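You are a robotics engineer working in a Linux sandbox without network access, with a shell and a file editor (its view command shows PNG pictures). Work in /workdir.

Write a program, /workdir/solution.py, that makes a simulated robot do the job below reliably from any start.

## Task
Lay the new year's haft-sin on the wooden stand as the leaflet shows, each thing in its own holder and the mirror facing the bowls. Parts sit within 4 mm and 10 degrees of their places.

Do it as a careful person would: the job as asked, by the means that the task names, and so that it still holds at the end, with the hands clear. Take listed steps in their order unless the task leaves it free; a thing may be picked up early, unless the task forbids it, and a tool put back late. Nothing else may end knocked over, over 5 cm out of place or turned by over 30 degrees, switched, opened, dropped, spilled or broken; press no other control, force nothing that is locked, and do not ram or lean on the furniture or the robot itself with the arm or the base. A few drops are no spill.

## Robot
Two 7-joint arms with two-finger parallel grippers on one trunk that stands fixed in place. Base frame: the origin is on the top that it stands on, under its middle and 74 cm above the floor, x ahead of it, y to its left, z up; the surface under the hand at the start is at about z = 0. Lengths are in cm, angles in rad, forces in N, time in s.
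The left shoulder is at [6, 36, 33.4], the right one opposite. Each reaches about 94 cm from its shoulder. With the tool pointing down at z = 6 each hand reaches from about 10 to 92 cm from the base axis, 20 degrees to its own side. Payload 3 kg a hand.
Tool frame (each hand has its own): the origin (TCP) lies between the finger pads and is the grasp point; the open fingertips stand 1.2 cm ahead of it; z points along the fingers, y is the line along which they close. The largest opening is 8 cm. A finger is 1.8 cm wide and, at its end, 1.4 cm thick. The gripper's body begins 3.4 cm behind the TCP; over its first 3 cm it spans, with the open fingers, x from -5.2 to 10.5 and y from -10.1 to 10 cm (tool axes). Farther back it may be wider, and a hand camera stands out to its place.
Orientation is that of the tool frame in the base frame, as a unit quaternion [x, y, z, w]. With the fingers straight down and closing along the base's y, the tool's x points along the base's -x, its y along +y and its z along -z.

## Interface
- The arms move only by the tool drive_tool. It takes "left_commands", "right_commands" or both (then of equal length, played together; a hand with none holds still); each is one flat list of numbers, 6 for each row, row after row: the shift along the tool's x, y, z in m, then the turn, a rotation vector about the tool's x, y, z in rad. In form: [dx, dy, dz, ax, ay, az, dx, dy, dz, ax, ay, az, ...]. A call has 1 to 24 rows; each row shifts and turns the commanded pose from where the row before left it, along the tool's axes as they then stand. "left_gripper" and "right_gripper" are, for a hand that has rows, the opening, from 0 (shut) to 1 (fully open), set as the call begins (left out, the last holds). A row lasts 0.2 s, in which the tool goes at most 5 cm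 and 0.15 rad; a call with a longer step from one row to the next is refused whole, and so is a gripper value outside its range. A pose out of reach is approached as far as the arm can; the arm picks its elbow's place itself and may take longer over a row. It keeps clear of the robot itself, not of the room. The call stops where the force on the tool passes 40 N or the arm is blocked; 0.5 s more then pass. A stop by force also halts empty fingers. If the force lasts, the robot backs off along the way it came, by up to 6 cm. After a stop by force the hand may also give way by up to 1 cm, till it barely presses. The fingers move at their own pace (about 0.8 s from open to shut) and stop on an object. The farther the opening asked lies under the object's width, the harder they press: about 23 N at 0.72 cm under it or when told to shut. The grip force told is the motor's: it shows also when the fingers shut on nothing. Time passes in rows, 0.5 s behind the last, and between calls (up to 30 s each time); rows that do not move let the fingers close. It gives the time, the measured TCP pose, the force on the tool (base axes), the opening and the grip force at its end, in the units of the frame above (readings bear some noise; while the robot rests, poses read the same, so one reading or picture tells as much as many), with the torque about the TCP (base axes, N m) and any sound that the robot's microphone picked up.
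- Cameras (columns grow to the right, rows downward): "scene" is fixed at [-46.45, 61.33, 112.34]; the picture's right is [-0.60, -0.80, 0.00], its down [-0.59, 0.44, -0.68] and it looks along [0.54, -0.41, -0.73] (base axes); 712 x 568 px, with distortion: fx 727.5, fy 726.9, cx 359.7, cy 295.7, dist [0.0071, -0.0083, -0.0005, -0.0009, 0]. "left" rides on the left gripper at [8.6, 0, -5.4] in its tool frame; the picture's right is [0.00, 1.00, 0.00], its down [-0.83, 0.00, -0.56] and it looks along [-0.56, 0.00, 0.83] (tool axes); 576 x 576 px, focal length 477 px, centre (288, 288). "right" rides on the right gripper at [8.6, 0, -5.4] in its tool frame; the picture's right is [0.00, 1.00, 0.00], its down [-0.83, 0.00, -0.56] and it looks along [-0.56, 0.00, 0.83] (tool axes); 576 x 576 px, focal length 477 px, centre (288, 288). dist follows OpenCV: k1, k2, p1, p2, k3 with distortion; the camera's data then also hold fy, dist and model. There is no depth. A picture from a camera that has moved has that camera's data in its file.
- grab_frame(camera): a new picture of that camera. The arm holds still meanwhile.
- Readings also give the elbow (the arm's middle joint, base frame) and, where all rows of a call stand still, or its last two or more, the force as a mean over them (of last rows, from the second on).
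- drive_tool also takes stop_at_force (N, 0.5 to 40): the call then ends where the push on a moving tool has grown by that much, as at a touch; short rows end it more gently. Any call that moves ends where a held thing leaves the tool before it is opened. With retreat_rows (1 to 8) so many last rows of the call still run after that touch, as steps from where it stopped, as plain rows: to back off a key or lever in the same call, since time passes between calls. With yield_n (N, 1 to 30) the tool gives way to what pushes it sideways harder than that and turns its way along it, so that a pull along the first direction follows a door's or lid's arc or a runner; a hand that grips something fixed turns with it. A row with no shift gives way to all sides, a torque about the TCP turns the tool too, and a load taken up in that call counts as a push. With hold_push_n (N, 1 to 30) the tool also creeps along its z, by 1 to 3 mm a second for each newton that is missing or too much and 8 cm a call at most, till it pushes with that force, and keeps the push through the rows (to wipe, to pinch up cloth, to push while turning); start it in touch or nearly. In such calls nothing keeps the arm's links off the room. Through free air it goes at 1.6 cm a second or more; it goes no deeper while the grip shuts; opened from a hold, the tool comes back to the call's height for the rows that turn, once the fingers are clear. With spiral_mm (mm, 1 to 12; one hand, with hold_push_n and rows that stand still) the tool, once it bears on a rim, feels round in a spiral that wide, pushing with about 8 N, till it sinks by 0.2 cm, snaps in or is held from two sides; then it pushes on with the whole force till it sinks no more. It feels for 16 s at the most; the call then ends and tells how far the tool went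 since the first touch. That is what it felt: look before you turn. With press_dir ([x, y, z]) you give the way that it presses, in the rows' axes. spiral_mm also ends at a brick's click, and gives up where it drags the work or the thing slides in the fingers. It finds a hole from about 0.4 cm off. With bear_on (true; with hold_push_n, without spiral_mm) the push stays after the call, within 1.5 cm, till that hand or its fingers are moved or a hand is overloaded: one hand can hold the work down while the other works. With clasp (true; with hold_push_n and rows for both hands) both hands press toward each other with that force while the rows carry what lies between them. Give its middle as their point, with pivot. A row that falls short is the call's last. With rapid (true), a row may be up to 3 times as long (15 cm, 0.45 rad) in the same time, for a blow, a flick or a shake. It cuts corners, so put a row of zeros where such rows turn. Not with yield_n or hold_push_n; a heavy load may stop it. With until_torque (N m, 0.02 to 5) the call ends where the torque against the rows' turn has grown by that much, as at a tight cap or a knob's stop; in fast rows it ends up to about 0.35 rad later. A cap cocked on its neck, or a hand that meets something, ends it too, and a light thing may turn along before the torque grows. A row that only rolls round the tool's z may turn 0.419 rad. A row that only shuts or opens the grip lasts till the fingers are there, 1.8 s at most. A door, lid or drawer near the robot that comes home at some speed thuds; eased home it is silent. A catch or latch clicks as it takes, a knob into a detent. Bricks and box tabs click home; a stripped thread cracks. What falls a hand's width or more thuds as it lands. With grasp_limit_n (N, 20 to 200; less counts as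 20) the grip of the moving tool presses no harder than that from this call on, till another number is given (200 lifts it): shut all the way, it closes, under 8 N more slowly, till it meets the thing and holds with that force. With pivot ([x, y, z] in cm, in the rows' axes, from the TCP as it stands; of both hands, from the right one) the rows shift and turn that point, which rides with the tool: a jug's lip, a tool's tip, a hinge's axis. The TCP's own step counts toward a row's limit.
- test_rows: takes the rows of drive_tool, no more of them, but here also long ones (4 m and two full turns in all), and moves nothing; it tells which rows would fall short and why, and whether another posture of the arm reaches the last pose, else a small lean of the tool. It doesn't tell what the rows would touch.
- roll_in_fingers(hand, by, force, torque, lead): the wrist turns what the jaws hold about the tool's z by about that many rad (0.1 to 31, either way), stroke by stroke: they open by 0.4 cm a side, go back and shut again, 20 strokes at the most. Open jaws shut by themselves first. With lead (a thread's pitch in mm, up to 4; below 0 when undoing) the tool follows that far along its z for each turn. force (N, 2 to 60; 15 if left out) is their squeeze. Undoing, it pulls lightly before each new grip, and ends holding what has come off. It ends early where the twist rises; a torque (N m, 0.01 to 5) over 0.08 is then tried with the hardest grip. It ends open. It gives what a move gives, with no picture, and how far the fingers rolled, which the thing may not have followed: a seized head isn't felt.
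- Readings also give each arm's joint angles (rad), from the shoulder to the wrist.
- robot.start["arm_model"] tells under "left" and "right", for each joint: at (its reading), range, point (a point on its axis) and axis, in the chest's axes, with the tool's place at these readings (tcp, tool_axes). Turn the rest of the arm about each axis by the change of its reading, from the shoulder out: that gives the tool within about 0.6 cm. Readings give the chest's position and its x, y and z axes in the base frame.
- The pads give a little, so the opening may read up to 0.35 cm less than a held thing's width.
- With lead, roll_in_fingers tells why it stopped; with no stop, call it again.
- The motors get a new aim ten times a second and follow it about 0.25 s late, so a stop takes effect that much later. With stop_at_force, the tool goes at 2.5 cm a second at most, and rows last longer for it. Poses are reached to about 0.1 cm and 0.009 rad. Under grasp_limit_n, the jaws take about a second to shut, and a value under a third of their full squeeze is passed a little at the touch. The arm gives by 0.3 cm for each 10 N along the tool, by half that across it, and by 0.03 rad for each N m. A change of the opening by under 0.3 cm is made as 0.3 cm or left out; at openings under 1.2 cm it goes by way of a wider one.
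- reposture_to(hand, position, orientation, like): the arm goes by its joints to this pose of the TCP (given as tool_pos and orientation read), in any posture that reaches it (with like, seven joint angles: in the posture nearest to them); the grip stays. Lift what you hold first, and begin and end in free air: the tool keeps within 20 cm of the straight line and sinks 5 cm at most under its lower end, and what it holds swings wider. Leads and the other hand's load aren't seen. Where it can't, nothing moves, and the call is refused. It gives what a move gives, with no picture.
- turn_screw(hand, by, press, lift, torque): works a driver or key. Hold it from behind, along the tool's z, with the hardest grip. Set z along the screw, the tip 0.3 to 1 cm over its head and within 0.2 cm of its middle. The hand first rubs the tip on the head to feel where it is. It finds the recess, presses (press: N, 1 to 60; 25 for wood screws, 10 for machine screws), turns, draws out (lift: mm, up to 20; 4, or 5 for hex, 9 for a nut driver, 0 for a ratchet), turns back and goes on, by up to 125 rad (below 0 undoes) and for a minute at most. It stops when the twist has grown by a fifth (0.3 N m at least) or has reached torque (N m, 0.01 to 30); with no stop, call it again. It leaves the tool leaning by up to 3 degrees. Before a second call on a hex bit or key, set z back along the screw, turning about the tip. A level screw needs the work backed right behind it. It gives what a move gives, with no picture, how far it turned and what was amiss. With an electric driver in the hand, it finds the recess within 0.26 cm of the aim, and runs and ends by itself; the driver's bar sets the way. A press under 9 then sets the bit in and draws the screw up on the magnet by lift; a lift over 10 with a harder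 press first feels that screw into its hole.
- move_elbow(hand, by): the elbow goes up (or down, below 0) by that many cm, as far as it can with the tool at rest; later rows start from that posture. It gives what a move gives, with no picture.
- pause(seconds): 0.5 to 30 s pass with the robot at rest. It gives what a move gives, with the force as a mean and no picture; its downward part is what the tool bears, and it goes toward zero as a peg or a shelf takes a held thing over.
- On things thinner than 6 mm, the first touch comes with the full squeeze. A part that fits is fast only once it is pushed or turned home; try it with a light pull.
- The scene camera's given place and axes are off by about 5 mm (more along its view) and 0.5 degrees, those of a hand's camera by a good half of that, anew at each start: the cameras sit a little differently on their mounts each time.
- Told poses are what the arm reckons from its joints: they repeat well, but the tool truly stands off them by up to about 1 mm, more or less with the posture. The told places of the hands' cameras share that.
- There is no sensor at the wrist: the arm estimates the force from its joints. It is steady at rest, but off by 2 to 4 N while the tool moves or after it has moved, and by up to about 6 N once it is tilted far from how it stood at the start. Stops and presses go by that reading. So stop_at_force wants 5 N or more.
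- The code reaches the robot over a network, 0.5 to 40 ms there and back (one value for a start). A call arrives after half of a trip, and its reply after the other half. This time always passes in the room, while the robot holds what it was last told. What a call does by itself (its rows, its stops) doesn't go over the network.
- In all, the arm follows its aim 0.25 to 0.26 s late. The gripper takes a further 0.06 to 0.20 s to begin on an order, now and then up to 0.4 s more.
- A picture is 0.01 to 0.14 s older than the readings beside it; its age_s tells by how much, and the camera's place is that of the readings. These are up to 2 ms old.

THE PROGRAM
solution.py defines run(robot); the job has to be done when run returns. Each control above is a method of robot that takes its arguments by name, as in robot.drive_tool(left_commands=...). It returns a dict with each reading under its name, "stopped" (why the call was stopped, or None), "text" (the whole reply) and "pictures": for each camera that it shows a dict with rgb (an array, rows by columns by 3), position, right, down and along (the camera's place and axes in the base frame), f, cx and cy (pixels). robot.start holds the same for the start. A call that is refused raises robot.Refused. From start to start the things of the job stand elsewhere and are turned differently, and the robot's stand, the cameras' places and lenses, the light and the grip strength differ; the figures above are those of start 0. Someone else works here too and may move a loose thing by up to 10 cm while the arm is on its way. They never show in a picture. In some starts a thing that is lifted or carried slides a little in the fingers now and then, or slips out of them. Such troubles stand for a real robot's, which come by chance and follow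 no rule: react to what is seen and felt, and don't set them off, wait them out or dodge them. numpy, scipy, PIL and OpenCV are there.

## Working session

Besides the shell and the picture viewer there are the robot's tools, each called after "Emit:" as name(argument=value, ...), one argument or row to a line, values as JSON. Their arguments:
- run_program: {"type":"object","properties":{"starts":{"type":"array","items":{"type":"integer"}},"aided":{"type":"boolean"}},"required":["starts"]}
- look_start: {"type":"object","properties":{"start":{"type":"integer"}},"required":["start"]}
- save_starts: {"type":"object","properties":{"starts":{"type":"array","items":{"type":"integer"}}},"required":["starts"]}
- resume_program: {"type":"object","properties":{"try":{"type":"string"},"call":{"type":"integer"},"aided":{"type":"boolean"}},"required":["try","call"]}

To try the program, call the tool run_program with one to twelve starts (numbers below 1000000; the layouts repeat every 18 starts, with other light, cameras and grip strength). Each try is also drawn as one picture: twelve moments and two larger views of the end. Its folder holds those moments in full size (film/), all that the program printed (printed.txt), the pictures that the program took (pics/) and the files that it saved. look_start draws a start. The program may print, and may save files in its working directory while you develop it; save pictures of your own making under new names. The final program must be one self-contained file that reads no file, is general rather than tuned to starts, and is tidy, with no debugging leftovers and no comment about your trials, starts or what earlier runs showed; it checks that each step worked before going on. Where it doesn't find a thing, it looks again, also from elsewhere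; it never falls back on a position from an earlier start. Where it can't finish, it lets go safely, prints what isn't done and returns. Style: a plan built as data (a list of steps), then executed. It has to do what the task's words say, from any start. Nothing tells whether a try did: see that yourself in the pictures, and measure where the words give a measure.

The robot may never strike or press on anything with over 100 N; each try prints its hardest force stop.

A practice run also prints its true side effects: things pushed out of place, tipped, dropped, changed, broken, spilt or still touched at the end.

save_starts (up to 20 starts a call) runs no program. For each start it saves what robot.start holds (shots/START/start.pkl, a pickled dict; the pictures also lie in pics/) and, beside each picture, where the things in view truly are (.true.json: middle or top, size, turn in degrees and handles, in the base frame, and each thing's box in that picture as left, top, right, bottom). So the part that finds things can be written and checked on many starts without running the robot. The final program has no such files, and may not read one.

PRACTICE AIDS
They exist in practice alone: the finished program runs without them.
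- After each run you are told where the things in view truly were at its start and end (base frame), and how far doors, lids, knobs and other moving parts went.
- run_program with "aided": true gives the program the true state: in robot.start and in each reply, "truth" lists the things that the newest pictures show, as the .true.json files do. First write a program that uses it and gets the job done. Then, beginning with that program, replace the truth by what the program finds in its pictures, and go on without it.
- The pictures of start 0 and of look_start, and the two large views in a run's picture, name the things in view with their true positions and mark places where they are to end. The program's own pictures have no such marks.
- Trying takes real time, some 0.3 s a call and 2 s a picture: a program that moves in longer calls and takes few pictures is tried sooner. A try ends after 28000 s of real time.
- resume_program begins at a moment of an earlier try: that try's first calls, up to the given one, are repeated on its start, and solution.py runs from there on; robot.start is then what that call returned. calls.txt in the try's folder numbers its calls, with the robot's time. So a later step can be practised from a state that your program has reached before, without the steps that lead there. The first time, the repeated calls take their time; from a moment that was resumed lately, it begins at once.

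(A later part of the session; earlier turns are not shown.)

```bash
cd /workdir/dev; cat p1_shapes.py
```

```text
"""Lay the haft-sin on its wooden stand, step by step as the leaflet shows.

The hand cameras find everything and are calibrated on the stand's rings. For each thing a
planner picks the arm and the slant of the hand that keep clear of the rest. The thing is
measured again before the grasp, in the fingers over its holder, and after it is let go.

Lengths are in cm and angles in rad; poses are 4 x 4 matrices in the base frame.
"""
from dataclasses import dataclass, replace
from itertools import islice, product

import cv2
import numpy as np
from scipy.spatial.transform import Rotation

# ------------------------------------------------------------------------------ the plan

PLAN = [
    {"step": 2, "thing": "mirror", "holder": "slot"},
    {"step": 3, "thing": "candle", "holder": "left socket"},
    {"step": 3, "thing": "candle", "holder": "right socket"},
    {"step": 4, "thing": "wheatgrass", "holder": "back middle ring"},
    {"step": 5, "thing": "apple", "holder": "back right ring"},
    {"step": 5, "thing": "garlic", "holder": "back left ring"},
    {"step": 6, "thing": "yellow egg", "holder": "right cup"},
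    {"step": 6, "thing": "blue egg", "holder": "left cup"},
    {"step": 7, "thing": "samanu", "holder": "second front ring"},
    {"step": 7, "thing": "sumac", "holder": "first front ring"},
    {"step": 8, "thing": "vinegar", "holder": "fifth front ring"},
    {"step": 8, "thing": "oleaster", "holder": "fourth front ring"},
    {"step": 8, "thing": "coins", "holder": "third front ring"},
]

# ------------------------------------------------------------------------------ geometry

UP = np.array([0.0, 0.0, 1.0])
DEG = np.pi / 180


def pose(place=(0, 0, 0), turn=(0, 0, 0)):
    """The pose with this origin, turned by a rotation vector."""
    out = np.eye(4)
    out[:3, :3] = cv2.Rodrigues(np.array(turn, float))[0]
    out[:3, 3] = place
    return out


def moved(frame, points):
    """Points of one frame, or of a stack of frames, in the frame above."""
    return points @ np.swapaxes(frame[..., :3, :3], -1, -2) + frame[..., None, :3, 3]


def shifted(frame, by):
    out = frame.copy()
    out[..., :3, 3] += by
    return out


def heading(frame):
    return np.arctan2(frame[1, 0], frame[0, 0])


def tilt(frame):
    return np.arccos(np.clip(frame[2, 2], -1, 1))


def azimuth(frame):
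    """The way that a frame is tilted."""
    return np.arctan2(frame[1, 2], frame[0, 2])


def lies(frame):
    return tilt(frame) > 12 * DEG


def unit(vectors):
    return vectors / np.linalg.norm(vectors, axis=-1, keepdims=True)


def wrapped(angle):
    return (angle + np.pi) % (2 * np.pi) - np.pi


def turn_between(a, b):
    """The rotation vector, in the axes of pose a, that takes it to pose b."""
    return Rotation.from_matrix(a[:3, :3].T @ b[:3, :3]).as_rotvec()


def turn_onto(a, b):
    """The least rotation vector that takes direction a to direction b."""
    axis = np.cross(a, b)
    return axis * np.arctan2(np.linalg.norm(axis), a @ b) / max(np.linalg.norm(axis), 1e-9)


def tool_pose(stance):
    """Tool poses with level jaws for stances (x, y, z, yaw, lean).

    At no lean the fingers point down; a lean over zero lowers the camera's side.
    """
    stance = np.asarray(stance, float)
    cy, sy = np.cos(stance[..., 3]), np.sin(stance[..., 3])
    cl, sl = np.cos(stance[..., 4]), np.sin(stance[..., 4])
    out = np.zeros(stance.shape[:-1] + (4, 4))
    out[..., :3, 0] = np.stack([-cl * cy, -cl * sy, -sl], -1)
    out[..., :3, 1] = np.stack([-sy, cy, 0 * cy], -1)
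    out[..., :3, 2] = np.stack([sl * cy, sl * sy, -cl], -1)
    out[..., :3, 3] = stance[..., :3]
    out[..., 3, 3] = 1
    return out


def grid(xs, ys, zs):
    return np.stack(np.meshgrid(xs, ys, zs, indexing="ij"), -1).reshape(-1, 3).astype(float)


def circle(radius, z, centre=(0, 0), count=48):
    angle = np.linspace(0, 2 * np.pi, count, endpoint=False)
    return np.c_[centre[0] + radius * np.cos(angle), centre[1] + radius * np.sin(angle),
                 np.full(count, z)]


def lathe(profile, count=48):
    """Points on a turned shape, from its (radius, height) profile."""
    return np.vstack([circle(radius, z, count=count) for radius, z in profile])


def surface(profile, count=14):
    """Points on a turned shape and the normals there; its profile runs from the foot out and up."""
    along = unit(np.gradient(np.array(profile, float), axis=0))
    return lathe(profile, count), lathe(along[:, ::-1] * (1, -1), count)


def directions(count):
    """Unit vectors, spread evenly."""
    z, angle = np.linspace(0.999, -0.999, count), 2.4 * np.arange(count)
    return np.c_[np.sqrt(1 - z * z) * np.cos(angle), np.sqrt(1 - z * z) * np.sin(angle), z]


@dataclass
class Solid:
    """A box or a cylinder about its z axis, given by half sizes, grown by a rounding."""
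    frame: np.ndarray
    half: tuple
    round: bool = False
    grown: float = 0.0

    @property
    def span(self):
        """The half sizes of the box round it."""
        return np.array((self.half[0], *self.half) if self.round else self.half)

    def at(self, frame):
        return replace(self, frame=frame @ self.frame)

    def distance(self, points):
        local = np.abs((points - self.frame[:3, 3]) @ self.frame[:3, :3])
        if self.round:
            local = np.stack([np.hypot(local[..., 0], local[..., 1]), local[..., 2]], -1)
        out = local - self.half
        outside = np.sqrt(np.square(np.maximum(out, 0)).sum(-1))
        return outside + np.minimum(out.max(-1), 0) - self.grown

    def filling(self):
        """Points about 2 cm apart that fill it."""
        points = grid(*[np.linspace(-size, size, int(size) + 2) for size in self.span])
        if self.round:
            points[:, :2] /= np.maximum(1, np.hypot(points[:, :1], points[:, 1:2]) / self.half[0])
        return moved(self.frame, points)


def box(x, y, z):
    spans = np.array([x, y, z], float)
    return Solid(pose(spans.mean(1)), tuple(np.ptp(spans, axis=1) / 2))


def post(radius, z, centre=(0, 0)):
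    return Solid(pose((*centre, np.mean(z))), (radius, (z[1] - z[0]) / 2), round=True)


def ball(centre, radius):
    return Solid(pose(centre), (0, 0, 0), grown=radius)


def clearance(points, solids, radii=0.0, enough=6.0):
    """The least distance from the solids for each set of points (..., n, 3)."""
    least = np.full(points.shape[:-2], enough)
    low, high = points.reshape(-1, 3).min(0, initial=1e3), points.reshape(-1, 3).max(0, initial=-1e3)
    middle, reach = (low + high) / 2, np.linalg.norm(high - low) / 2 + np.max(radii) + enough
    for solid in solids:
        if solid.distance(middle) < reach:
            least = np.minimum(least, (solid.distance(points) - radii).min(-1))
    return least


# ------------------------------------------------------------------------------ the things

@dataclass
class Holder:
    """A holder in the stand's frame: x towards the mirror's edge, y to the left."""
    x: float
    y: float
    top: float
    outer: float = 1.96
    inner: float = 1.68


STAND_TOP = 1.8
HOLDERS = {
    "slot": Holder(8.0, 0.0, 3.6, outer=0, inner=0),
    "left socket": Holder(7.6, 11.5, 4.2, 1.36, 1.0),
    "right socket": Holder(7.6, -11.5, 4.2, 1.36, 1.0),
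    "left cup": Holder(1.8, 16.5, 3.2, 2.36, 1.92),
    "back left ring": Holder(1.3, 8.5, 2.6),
    "back middle ring": Holder(1.0, 0.0, 2.6),
    "back right ring": Holder(1.3, -8.5, 2.8, 2.96, 2.53),
    "right cup": Holder(1.8, -16.5, 3.2, 2.36, 1.92),
    "first front ring": Holder(-5.7, 16.0, 2.6),
    "second front ring": Holder(-6.4, 8.0, 2.6),
    "third front ring": Holder(-6.8, 0.0, 2.6),
    "fourth front ring": Holder(-6.4, -8.0, 2.6),
    "fifth front ring": Holder(-5.7, -16.0, 2.6),
}


def holder_outlines(holder):
    if holder.outer:
        return [circle(r, holder.top, (holder.x, holder.y)) for r in (holder.outer, holder.inner)]
    return [grid([holder.x - a, holder.x + a], [-b, b], [holder.top])
            for a, b in ((1.15, 3.83), (0.45, 3.03))]


def board_edge(inset, z):
    corners = circle(3.1 - inset, z, count=32)
    return corners + np.copysign((7.09, 17.39, 0), corners)


def holder_solid(holder):
    if holder.outer:
        return post(holder.outer, (0, holder.top), (holder.x, holder.y))
    return box((holder.x - 1.2, holder.x + 1.2), (-3.9, 3.9), (0, holder.top))


COLOURS = {                        # hue and its leeway (degrees), saturation, brightness (logs)
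    "wine": (-16, 10, (0.45, 0.98), (-2.0, -0.2)),
    "red": (-3, 7, (0.7, 1.5), (-2.0, 0.0)),
    "scarlet": (22, 15, (0.45, 1.1), (-1.6, 0.2)),
    "rust": (37, 16, (0.42, 1.2), (-2.2, 0.0)),
    "brown": (20, 30, (0.1, 0.5), (-2.4, -0.5)),
    "plum": (0, 22, (0.1, 0.35), (-2.0, -0.5)),
    "wood": (45, 18, (0.17, 0.62), (-1.9, 0.2)),
    "brass": (66, 16, (0.45, 1.1), (-1.8, 0.6)),
    "gold": (80, 13, (0.55, 1.6), (-1.6, 0.6)),
    "straw": (88, 14, (0.17, 0.52), (-0.7, 0.6)),
    "green": (123, 17, (0.4, 1.2), (-2.6, -0.4)),
    "dark": (0, 180, (0.0, 1.5), (-3.5, -0.55)),
    "ivory": (0, 180, (0.0, 0.14), (-0.45, 1.0)),
    "turquoise": (186, 9, (0.4, 1.6), (-2.2, 0.2)),
    "blue": (-117, 14, (0.3, 1.1), (-1.6, 0.2)),
    "pale": (0, 180, (0.0, 0.14), (-0.75, 1.0)),
}


@dataclass
class Kind:
    """What is known of a kind of thing, in its own frame with the origin under its foot."""
    outlines: list                 # convex point sets whose outlines show as edges
    solids: list                   # what the hand has to keep clear of
    marks: dict                    # for each colour, points that show it
    skin: dict = None              # for each colour, points and normals all over it
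    rough: tuple = (0.0, 1.0)      # how much the brightness may change from mark to mark
    vivid: float = 2.2             # how much more a change of hue counts as an edge than a shadow
    crisp: float = 0.7             # the share of its outline that a good picture shows as an edge
    heap: list = ()                # convex point sets that hide some of the outlines
    tenon: list = ()               # an outline that shows only while it is lifted or lies
    bands: list = ()               # edges round it: radius, height and the normal's slope in degrees
    grip: float = 0.0              # height at which the jaws take it; 0 if it isn't to be moved
    grips: tuple = ()              # the same, to choose from, once it has fallen
    width: float = 0.0             # its width there
    short: float = 0.0             # how far the TCP stays behind that point
    slide: tuple = (0.3, 0.05, 0.2, 0, 0, 0)     # how far it may come to sit off in the jaws
    leeway: tuple = (0.15, 0.15)   # how far it may be off and still go into its holder
    leans: tuple = (0, -12, -24, -36, -48, -60, 24, 36)     # leans of the hand worth trying, in degrees
    round: bool = True             # whether it is the same from all sides
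    watched: tuple = ()            # leans of the other hand, if it takes its camera to see how it is held
    count: int = 1
    floor: float = 0.0             # the height of its top, if other things may stand on it

    def __post_init__(self):
        self.hull = np.vstack([*self.outlines, *self.heap, *self.tenon])
        self.middle = self.hull[:, 2].max() / 2 * UP
        self.stout = self.width > 4
        self.squat = self.stout and self.middle[2] < 3


FOOT = [(1.46, 0.0), (1.46, 0.9)]
BOWL = [(1.7, 1.0), (2.33, 1.5), (2.7, 2.1), (2.78, 2.8), (2.8, 3.55)]
EGG = [(0.2, 0.0), (0.62, 0.08), (1.18, 0.35), (1.63, 0.77), (1.93, 1.27), (2.1, 1.84), (2.15, 2.4),
       (2.11, 2.96), (1.98, 3.54), (1.76, 4.16), (1.47, 4.65), (1.06, 5.06), (0.57, 5.32), (0.2, 5.42)]
EGG_BANDS = [(1.88, 1.15, -25), (1.97, 1.37, -22), (1.86, 3.88, 22), (1.75, 4.15, 28)]
APPLE = [(0.92, 0.03), (1.45, 0.3), (1.92, 0.68), (2.33, 1.25), (2.61, 1.9), (2.77, 2.6), (2.81, 3.3),
         (2.6, 4.05), (2.15, 4.72), (1.6, 5.02), (1.1, 5.14)]
CANDLE = [(0.82, 0.08), (0.885, 0.15), (0.885, 8.56), (0.27, 11.15)]
MIRROR = np.array([(x * face, y * side, z) for face in (1, -1) for side in (1, -1) for x, y, z in (
    (0.33, 5.14, 2.34), (0.33, 5.14, 11.31), (0.33, 3.99, 13.56), (0.33, 0.0, 16.6),
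    (0.38, 5.08, 2.4), (0.38, 5.08, 11.29), (0.38, 3.95, 13.52), (0.38, 0.0, 16.53))])
MIRROR_FRAME = np.array([(0, side * y, z) for side in (1, -1) for y, z in (
    (4.9, 4), (4.9, 6), (4.9, 8), (4.9, 10), (4.6, 12), (3.7, 13.3), (2.4, 14.3), (1.2, 15.2))])
LEAFLET_FACE = pose(turn=(0, 28 * DEG, 0))


def disc(radius, z):
    return np.vstack([circle(radius * part, z, count=count)
                      for part, count in ((0.3, 6), (0.65, 12), (1.0, 18))])


def printed(ys, zs):
    return moved(LEAFLET_FACE, grid([0], ys, zs))


def bowl(marks, heap, **more):
    glaze = surface([(0.7, 0), (1.35, 0), (1.5, 0.4), *BOWL[1:-1], (2.8, 3.25)])
    filling = surface([heap[0], np.mean(heap, 0), heap[-1], (heap[-1][0] / 2, heap[-1][1])])
    usual = {"grip": 3.4, "grips": (2.9, 2.3), "width": 5.6, "slide": (0.3, 0.1, 0.2, 0.02, 0.06, 0)}
    return Kind([lathe(BOWL)], [post(2.8, (0, 3.6)), post(heap[0][0], (0, heap[-1][1]))], marks,
                {"turquoise": glaze, next(iter(marks)): filling}, heap=[lathe(heap, 12)], tenon=[lathe(FOOT)],
                bands=[(2.8, 3.54, 90), (2.6, 3.56, 90), (*FOOT[0], -90)], **{**usual, **more})


def egg(colour, **more):
    return Kind([lathe(EGG)], [post(2.15, (0, 4.3)), post(1.5, (0, 5.5))], {colour: disc(1.0, 4.5)},
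                {colour: surface(EGG)}, bands=EGG_BANDS, grip=2.6, grips=(2.4,), short=0.45,
                width=4.3, slide=(0.3, 0.05, 0.2, 0.03, 0.06, 0), **more)


KINDS = {
    "sumac": bowl({"wine": disc(2.0, 3.7)}, [(1.9, 3.7), (0.5, 4.5)]),
    "samanu": bowl({"brown": disc(2.0, 3.5)}, [(1.9, 3.5), (0.5, 3.9)]),
    "coins": bowl({"gold": disc(2.0, 3.7)}, [(1.9, 3.6), (1.0, 4.1)], rough=(0.09, 1)),
    "oleaster": bowl({"rust": disc(2.0, 3.8)}, [(2.0, 3.9), (1.0, 4.7)], rough=(0.17, 1)),
    "vinegar": bowl({"straw": disc(2.0, 3.1)}, [(1.5, 3.1), (1.5, 3.2)], rough=(0, 0.1)),
    "garlic": bowl({"ivory": disc(1.5, 4.2), "dark": circle(2.35, 3.5, count=24)},
                   [(1.9, 3.9), (0.3, 5.7)]),
    "wheatgrass": bowl({"green": disc(1.9, 8.0)}, [(2.1, 4.2), (2.4, 8.8)],
                       crisp=0.5, grip=3.2, short=0.5, leans=(-62, -58), watched=(20, 30, 40)),
    "yellow egg": egg("gold", rough=(0, 0.17)),
    "blue egg": egg("blue"),
    "apple": Kind([lathe(APPLE)], [post(2.85, (0, 4.4)), post(2.0, (0, 5.2))],
                  {"scarlet": disc(2.2, 3.2)}, {"scarlet": surface(APPLE)}, rough=(0, 0.17), grip=2.8, grips=(2.9,), width=5.6),
    "candle": Kind([lathe(CANDLE, 24)], [post(0.9, (0, 9.5)), post(0.5, (0, 11))],
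                   {"red": lathe([(0.5, z) for z in (4, 6, 8, 10)], 6)},
                   {"red": surface([(0.885, z) for z in np.linspace(0.2, 8.5, 8)] + [(0.6, 9.7), (0.3, 11)])},
                   grip=8.0, grips=(7.5, 6, 4.5, 3, 1.5), width=1.8, slide=(0.1, 0.05, 0.15, 0.02, 0.05, 0), leeway=(0.1, 0.1), count=2),
    "mirror": Kind([MIRROR],
                   [box((-0.4, 0.4), (-y, y), (0, z)) for y, z in ((5.2, 12.5), (4, 14.7), (2, 16.6))],
                   {"brass": MIRROR_FRAME + 0.8 * UP}, tenon=[grid([-0.36, 0.36], [-2.93, 2.93], [0.12, 2.34])],
                   grip=14.2, width=0.8, slide=(0.2, 0.05, 0.15, 0.015, 0.02, 0.02), leeway=(0.1, 0.1),
                   round=False, watched=(0, 15, 30), leans=(0, -12)),
    "stand": Kind([np.vstack([board_edge(0, 0.08), board_edge(0, 1.7), board_edge(0.1, STAND_TOP)]),
                   *[points for holder in HOLDERS.values() for points in holder_outlines(holder)]],
                  [box((-10.2, 10.2), (-20.5, 20.5), (0, STAND_TOP))]
                  + [holder_solid(holder) for holder in HOLDERS.values()],
                  {"wood": grid([-9, -2.5, 4.5, 9], np.linspace(-18, 18, 10), [STAND_TOP]),
                   "pale": np.vstack([grid([-12, 12], np.linspace(-18, 18, 7), [0]),
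                                      grid(np.linspace(-8, 8, 5), [-22.5, 22.5], [0])])},
                  vivid=1.0, round=False, floor=STAND_TOP),
    "leaflet": Kind([printed([-21, 21], [0.6, 31]), printed([-20, 20], [10.2, 19]),
                     printed([-16.8, -3.3], [1.7, 8.6])],
                    [box((0.53 * z - 2.3, 20), (-21.5, 21.5), (0, z)) for z in range(3, 28, 3)],
                    {"wood": np.vstack([printed([-17.5, -12.5, -7.5, 3, 7, 13, 17], [12, 21]),
                                        printed([-16, -13, -10, -7, -4], [7.3]),
                                        printed([-14, -11, -8, -6, 7, 9], [2.5])]),
                     "pale": np.vstack([printed([-18.5, -1.5, 2.5, 18], [2.5, 7.3]),
                                        printed([2, 8, 12, 18], [25.5]), printed([-9, 1, 11], [16])])},
                    vivid=1.0, round=False),
    "rack": Kind([grid([-3.5, 3.5], [-8.5, 8.5], [0, 0.8])], [box((-3.5, 3.5), (-8.5, 8.5), (0, 2.8))],
                 {"wood": grid([-2.8, -0.5, 2.8], np.linspace(-7.8, 7.8, 8), [0.8]),
                  "red": grid([-1.3], [-6.5, 6.5], [5, 7, 9]), "brass": MIRROR_FRAME + (1.8, 0, 0.8)},
                 round=False, floor=0.8),
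    "egg rest": Kind([grid([-3, 3], [-7, 7], [0, 0.6])]
                     + [circle(radius, 1.9, (0, y)) for radius in (2.5, 1.95) for y in (-3.8, 3.8)],
                     [box((-3, 3), (-7, 7), (0, 0.6)), *[post(2.5, (0, 1.9), (0, y)) for y in (-3.8, 3.8)]],
                     {"wood": grid([-2.3, 2.3], np.linspace(-6.3, 6.3, 7), [0.6]),
                      "pale": np.vstack([grid([-4.5, 4.5], [-5, 0, 5], [0]),
                                         grid([-1.5, 1.5], [-8.5, 8.5], [0])])},
                     round=False, floor=0.6),
}

TABLE = box((-200, 200), (-200, 200), (-50, 0))
WALL = [box((77.5, 200), (-200, 200), (-50, 200)),      # the wall behind the table
        box((72, 200), (-200, 200), (42, 200))]         # its window ledge
MAST = [post(2.5, (0, 130)), post(5.5, (0, 7)), box((-10, 7.6), (-3, 3), (0, 12))]


@dataclass(eq=False)
class Thing:
    name: str
    frame: np.ndarray
    quality: float = 0.0           # how well the pictures that placed it bear it out, 0 to 1
    agreed: float = 0.0            # the share of its outline that lay on edges there
    holder: str = None             # the holder that it has been put in

    @property
    def kind(self):
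        return KINDS[self.name]

    @property
    def place(self):
        return self.frame[:3, 3]

    @property
    def middle(self):
        return self.place + self.frame[:3, :3] @ self.kind.middle

    def solids(self):
        return [solid.at(self.frame) for solid in self.kind.solids]


class Trouble(Exception):
    """A step did not go as it should."""
```

```bash
cd /workdir/dev; cat p2_arm.py
```

```text
# ------------------------------------------------------------------------------ the arms

CAMERA_AT = np.array([8.6, 0.0, -5.45])
CAMERA_ALONG = np.array([-0.562, 0.0, 0.827])
HAND_BODY = np.vstack([
    grid([-1.9, 1.9], np.linspace(-10, 10, 15), [-3.5, -5.7, -8, -10.2]),
    grid([0], np.linspace(-10.1, 10.1, 15), [-3.4]), grid([0], [-10.1, 10.1], [-5.7, -8, -10.2]),
    grid([-5.2, -2.8], [-1.6, 0, 1.6], [-4.4, -6.3, -8.2]),
    *[grid([x], [-1.4, 1.4], [z]) for x, z in ((7.6, -6.3), (9.8, -4.8), (11.3, -7.1), (9.1, -8.6))],
    grid([4, 6], [0], [-7.6]), circle(4.4, -11, count=10), circle(4.4, -14.5, count=10),
    grid([-3, 3], [-9, -6, 6, 9], [-11, -14.5])])
HAND_HULL = np.vstack([grid([-1.9, 1.9], np.linspace(-10, 10, 5), [-3.5, -10.2]),
                       grid([-5.2, 11.3], [-1.6, 1.6], [-4.6, -8.4]), grid([0], [-5.4, 5.4], [1.2]),
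                       grid([-3, 3], [-9, 9], [-14.5])])
LINK_RADII = np.array([6.5, 6.5, 6.2, 6.2, 6.2, 6.0, 6.0, 6.2, 6.0, 5.2, 3.5, 6.0, 5.5, 4.6, 5.0, 5.0])
FOREARM = slice(7, None)           # the balls of LINK_RADII that could meet the arm's own foot
JOINT_MARGIN = 0.06
ARM_MARGIN = 1.6                   # by which the robot keeps its arms apart
PARKED = np.array([-1.5, 0, 0, 1.9, 0, 1.4, -0.75])    # joints of an idle arm, swung out to its side
RAISED = np.array([-0.45, 0, 2.0, 0, 1.6])             # middle joints that hold the hand high
OPEN = 8.0
OPEN_PAD = np.array([(-0.875, 0.02, -0.6), (-0.875, 0.02, 0.9), (0.875, 0.02, 0.9), (0.875, 0.96, 0.9),
                     (0.875, 0.96, -0.49), (-0.875, 0.86, -0.6)]) + (0, OPEN / 2, 0)
OPEN_PADS = Kind([OPEN_PAD, OPEN_PAD * (1, -1, 1)], [], {}, vivid=1.0)


def finger_points(gap):
    """Points round both fingers in the tool's frame at this opening."""
    cuts = [grid([-half, half], gap / 2 + np.array([inner, outer]), [z])
            for z, half, inner, outer in ((1.2, 0.9, 0, 1.35), (0.2, 0.9, 0, 1.5), (-0.8, 0.9, 0, 1.7),
                                          (-2.0, 1.05, 0.6, 2.5), (-3.2, 1.05, 0.6, 2.65))]
    one = np.vstack(cuts)
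    return np.vstack([one, one * (1, -1, 1)])


def hand_points(gap):
    return np.vstack([HAND_BODY, finger_points(gap)])


class Chain:
    """Kinematics of one arm, for many postures at once."""

    def __init__(self, start, side):
        model = start["arm_model"][side]
        axes, origin = np.array(start["chest axes"]).T, np.array(start["chest position"])
        self.zero, self.limits = np.array(model["at"]), np.array(model["range"])
        self.points = np.array(model["point"]) @ axes.T + origin
        self.axes = np.array(model["axis"]) @ axes.T
        self.axes /= np.linalg.norm(self.axes, axis=1, keepdims=True)
        self.cross = np.array([np.cross(np.eye(3), axis) for axis in self.axes])
        self.tool = pose(axes @ model["tcp"] + origin,
                         Rotation.from_matrix(axes @ np.array(model["tool_axes"]).T).as_rotvec())
        self.shoulder = self.points[0]
        foot = self.shoulder[:2]
        self.foot = [post(7.5, (0, 14), foot), post(6.2, (0, self.shoulder[2]), foot),
                     box(foot[0] + np.array([-16, 2]), foot[1] + np.array([-9.5, 9.5]), (0, 9))]

    def forward(self, q):
        """The tool's poses, and each joint's point and axis."""
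        frame = np.tile(np.eye(4), (len(q), 1, 1))
        points, axes = np.empty((2, len(q), 7, 3))
        for i, (point, axis, cross) in enumerate(zip(self.points, self.axes, self.cross)):
            points[:, i] = frame[:, :3, :3] @ point + frame[:, :3, 3]
            axes[:, i] = frame[:, :3, :3] @ axis
            angle = (q[:, i] - self.zero[i])[:, None, None]
            joint = np.tile(np.eye(4), (len(q), 1, 1))
            joint[:, :3, :3] += np.sin(angle) * cross + (1 - np.cos(angle)) * (cross @ cross)
            joint[:, :3, 3] = point - joint[:, :3, :3] @ point
            frame = frame @ joint
        return frame @ self.tool, points, axes

    def balls(self, q):
        """The tool's poses and the centres of the balls (LINK_RADII) that cover the links."""
        tool, points, axes = self.forward(q)
        shoulder, upper, elbow, wrist, last = (points[:, i] for i in (1, 2, 3, 5, 6))
        back = axes[:, 4] * np.sign((axes[:, 4] * (elbow - wrist)).sum(1, keepdims=True))
        side, ahead = -axes[:, 5] * np.sign(self.shoulder[1]), tool[:, :3, 2]
        centres = [shoulder + 7 * axes[:, 1], shoulder - 7 * axes[:, 1],
                   *[shoulder + part * (upper - shoulder) for part in (0.35, 0.55, 0.75)],
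                   elbow + 5.5 * axes[:, 3], elbow - 5.5 * axes[:, 3],
                   wrist + 30 * back, wrist + 22 * back, wrist + 16 * back + 5 * side,
                   wrist + 9 * back + 9 * side, wrist + 7 * side, wrist,
                   last - 5 * ahead, last - 10.7 * ahead, last - 14.5 * ahead]
        return tool, np.stack(centres, 1)

    def strain(self, q):
        """Grows steeply as joints near their limits, and mildly as the elbow swings out."""
        share = (q - self.limits.mean(1)) / (np.ptp(self.limits, axis=1) / 2)
        return (share ** 10).sum(-1) + 0.15 * q[..., 2] ** 2

    def step(self, q, target, relax=0.0):
        """One least step of the joints towards the targets; gives it and the miss before it."""
        tool, points, axes = self.forward(q)
        twist = Rotation.from_matrix(target[:, :3, :3] @ np.swapaxes(tool[:, :3, :3], 1, 2))
        miss = np.c_[(target[:, :3, 3] - tool[:, :3, 3]) / 40, twist.as_rotvec()]
        jacobian = np.concatenate([np.cross(axes, tool[:, None, :3, 3] - points) / 40, axes], 2)
        low, high = self.limits[:, 0] + JOINT_MARGIN, self.limits[:, 1] - JOINT_MARGIN
        share = (q - self.limits.mean(1)) / (np.ptp(self.limits, axis=1) / 2)
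        wish = -relax * (3 * share ** 9 + 0.3 * q * np.eye(7)[2])
        free = np.ones_like(q)
        for _ in range(2):
            usable = jacobian * free[..., None]
            gram = np.swapaxes(usable, 1, 2) @ usable + 1e-3 * np.eye(6)
            left = miss - (wish[:, None] @ usable)[:, 0]
            change = wish * free + (usable @ np.linalg.solve(gram, left[..., None]))[..., 0]
            free = free * np.where((q + change < low) | (q + change > high), 0.05, 1)
        change /= np.maximum(1, np.abs(change).max(1, keepdims=True) / 0.5)
        return np.clip(q + change, low, high), 40 * np.linalg.norm(miss, axis=1)

    def postures(self, targets):
        """Easy postures that reach the targets: their target's index, and their joints."""
        toward = targets[:, :2, 3] - self.shoulder[:2]
        swing = np.arctan2(toward[:, 1], toward[:, 0]) * self.axes[0, 2]
        seeds = np.array([(0, 0, 0, 2.2, roll, 1.0, twist)
                          for roll in (0, 1.5, -1.5) for twist in (-2.4, 0.8)])
        q = (seeds + swing[:, None, None] * np.eye(7)[0]).reshape(-1, 7)
        index = np.repeat(np.arange(len(targets)), len(seeds))
        for relax in [0.0] * 6 + [0.25] * 16 + [0.0] * 5:
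            q, miss = self.step(q, targets[index], relax)
        kept = []
        for i in np.argsort(self.strain(q)):
            first = index[i] * len(seeds)
            twins = (k for k in kept if first <= k < first + len(seeds))
            if miss[i] < 0.1 and all(np.abs(q[i] - q[k]).max() > 0.8 for k in twins):
                kept.append(i)
        return index[kept], q[kept]

    def follow(self, q, paths):
        """The joints along paths (n, steps, 4, 4) of the tool, and whether they keep to them."""
        along, kept = [], np.ones(len(q), bool)
        for targets in np.swapaxes(paths, 0, 1):
            before = q
            for _ in range(4):
                q, miss = self.step(q, targets)
            kept &= (miss < 0.3) & (np.abs(q - before).max(1) < 1.0)
            along.append(q)
        return np.stack(along, 1), kept

    def room(self, q, parts, solids, low=()):
        """How far the arm keeps from itself and the robot's other parts, and how far from solids.

        Only the links, not the hand, have to keep clear of what is low.
        """
        tool, centres = self.balls(q.reshape(-1, 7))
        hand = moved(tool, HAND_HULL)
        to_links = np.linalg.norm(hand[:, :, None] - centres[:, None, :5], axis=3) - LINK_RADII[:5]
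        own = np.min([to_links.min((1, 2)), clearance(hand, self.foot, ARM_MARGIN),
                      clearance(centres[:, FOREARM], self.foot, LINK_RADII[FOREARM]),
                      clearance(hand, parts), clearance(centres, parts, LINK_RADII)], 0)
        world = np.minimum(clearance(hand, solids), clearance(centres, [*solids, *low], LINK_RADII))
        return own.reshape(q.shape[:-1]), world.reshape(q.shape[:-1])

    def solids(self, q):
        """The whole arm in this posture, as something for the other arm to keep clear of."""
        tool, centres = self.balls(q[None])
        hand = box((-5.5, 11.5), (-10.2, 10.2), (-15, 1.2)).at(tool[0])
        parts = self.foot + [hand] + [ball(*one) for one in zip(centres[0], LINK_RADII)]
        return [replace(part, grown=part.grown + ARM_MARGIN) for part in parts]


class Arm:
    """One arm of the robot: its readings and its moves."""

    def __init__(self, robot, readings, side):
        self.robot, self.readings, self.side = robot, readings, side
        self.sign = 1 if side == "left" else -1
        self.chain = Chain(robot.start, side)
        self.camera_fix, self.white = np.eye(4), np.full(3, np.log(180), np.float32)
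        self.camera_mount = np.linalg.inv(self.tool) @ camera_frame(robot.start["pictures"][side])
        self.stand = None          # the stand's frame as this arm reckons it

    @property
    def tool(self):
        turn = Rotation.from_quat(self.readings[self.side + "_orientation"]).as_rotvec()
        return pose(self.readings[self.side + "_tool_pos"], turn)

    @property
    def joints(self):
        return np.array(self.readings[self.side + "_joint angles"])

    @property
    def gap(self):
        return self.readings[self.side + "_finger_gap"]

    def call(self, control, **arguments):
        try:
            reply = getattr(self.robot, control)(**arguments)
        except self.robot.Refused as refusal:
            raise Trouble(f"the {self.side} arm refused a move: {refusal}") from None
        self.readings.update(reply)
        return reply

    def rows(self, path, stride, swing):
        """Rows that take the tool through the poses, each no longer than stride and swing."""
        rows, at = [], self.tool
        for target, longest in zip(path, np.broadcast_to(stride, len(path))):
            shift, turn = target[:3, 3] - at[:3, 3], turn_between(at, target)
            count = int(max(np.linalg.norm(shift) / longest, np.linalg.norm(turn) / swing)) + 1
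            for _ in range(count):
                rows.append([*(shift / count @ at[:3, :3] / 100), *(turn / count)])
                at = shifted(at @ pose(turn=turn / count), shift / count)
        return np.array(rows)

    def drive(self, path, stride=4.0, swing=0.13, gap=None, **options):
        """Move the tool through the poses; gives the reason if the robot stopped on the way."""
        rows = self.rows(path, stride, swing)
        if gap is not None:
            options[self.side + "_gripper"] = min(gap / 8, 1.0)
        for part in np.array_split(rows, -(-len(rows) // 24)):
            reply = self.call("drive_tool", **{self.side + "_commands": part.ravel().tolist()}, **options)
            if reply["stopped"]:
                return reply["stopped"]
        return None

    def move(self, path, **options):
        """Move through free air; anything but arriving is trouble."""
        stopped = self.drive(path, **options)
        miss = np.linalg.norm(path[-1][:3, 3] - self.tool[:3, 3])
        if stopped or miss > 0.6:
            raise Trouble(f"the {self.side} hand did not arrive: {stopped or f'{miss:.1f} cm short'}")

    def can_follow(self, path):
        """Ask the robot whether its own joints would keep to the path."""
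        rows = self.rows(path, stride=100, swing=2).ravel().tolist()
        try:
            return "fall short" not in self.robot.test_rows(**{self.side + "_commands": rows})["text"]
        except self.robot.Refused:
            return False

    def set_gap(self, gap):
        self.call("drive_tool", **{self.side + "_commands": [0.0] * 6,
                                   self.side + "_gripper": float(np.clip(gap / 8, 0, 1))})

    def swing(self, postures):
        """Go by the joints through the postures, in legs that are nearly straight; tells whether it did."""
        postures = np.vstack([self.joints, postures])
        tools = self.chain.forward(postures)[0]

        def straight(first, last):
            return all(np.abs(values[first:last + 1] - np.linspace(values[first], values[last], last - first + 1)
                              ).max() < most for values, most in ((tools[:, :3, 3], 9.0), (postures, 0.1)))

        at = 0
        while at < len(postures) - 1:
            at = max(last for last in range(at + 1, len(postures)) if straight(at, last))
            turn = Rotation.from_matrix(tools[at, :3, :3]).as_quat()
            try:
                if self.call("reposture_to", hand=self.side, position=tools[at, :3, 3].tolist(),
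                             orientation=turn.tolist(), like=postures[at].tolist())["stopped"]:
                    return False
            except Trouble:
                return False
        return True


def joint_ways(start, end):
    """Postures along the straight way between two, and along ways by a raised arm."""
    first, half, last = (np.r_[q[0], RAISED, q[6]] for q in (start, (start + end) / 2, end))
    return [np.vstack([np.linspace(a, b, int(np.abs(a - b).max() / 0.08) + 2)[1:]
                       for a, b in zip([start, *stops], [*stops, end])])
            for stops in ([], [half], [first], [last], [first, last])]


def camera_frame(picture):
    out = pose(picture["position"])
    out[:3, :3] = np.array([picture["right"], picture["down"], picture["along"]]).T
    return out


def viewpoint(target, distance, yaw, lean):
    """The tool pose at which its camera looks at the target from this far."""
    tool = tool_pose([0, 0, 0, yaw, lean])
    return shifted(tool, np.array(target) - tool[:3, :3] @ (CAMERA_AT + distance * CAMERA_ALONG))
```

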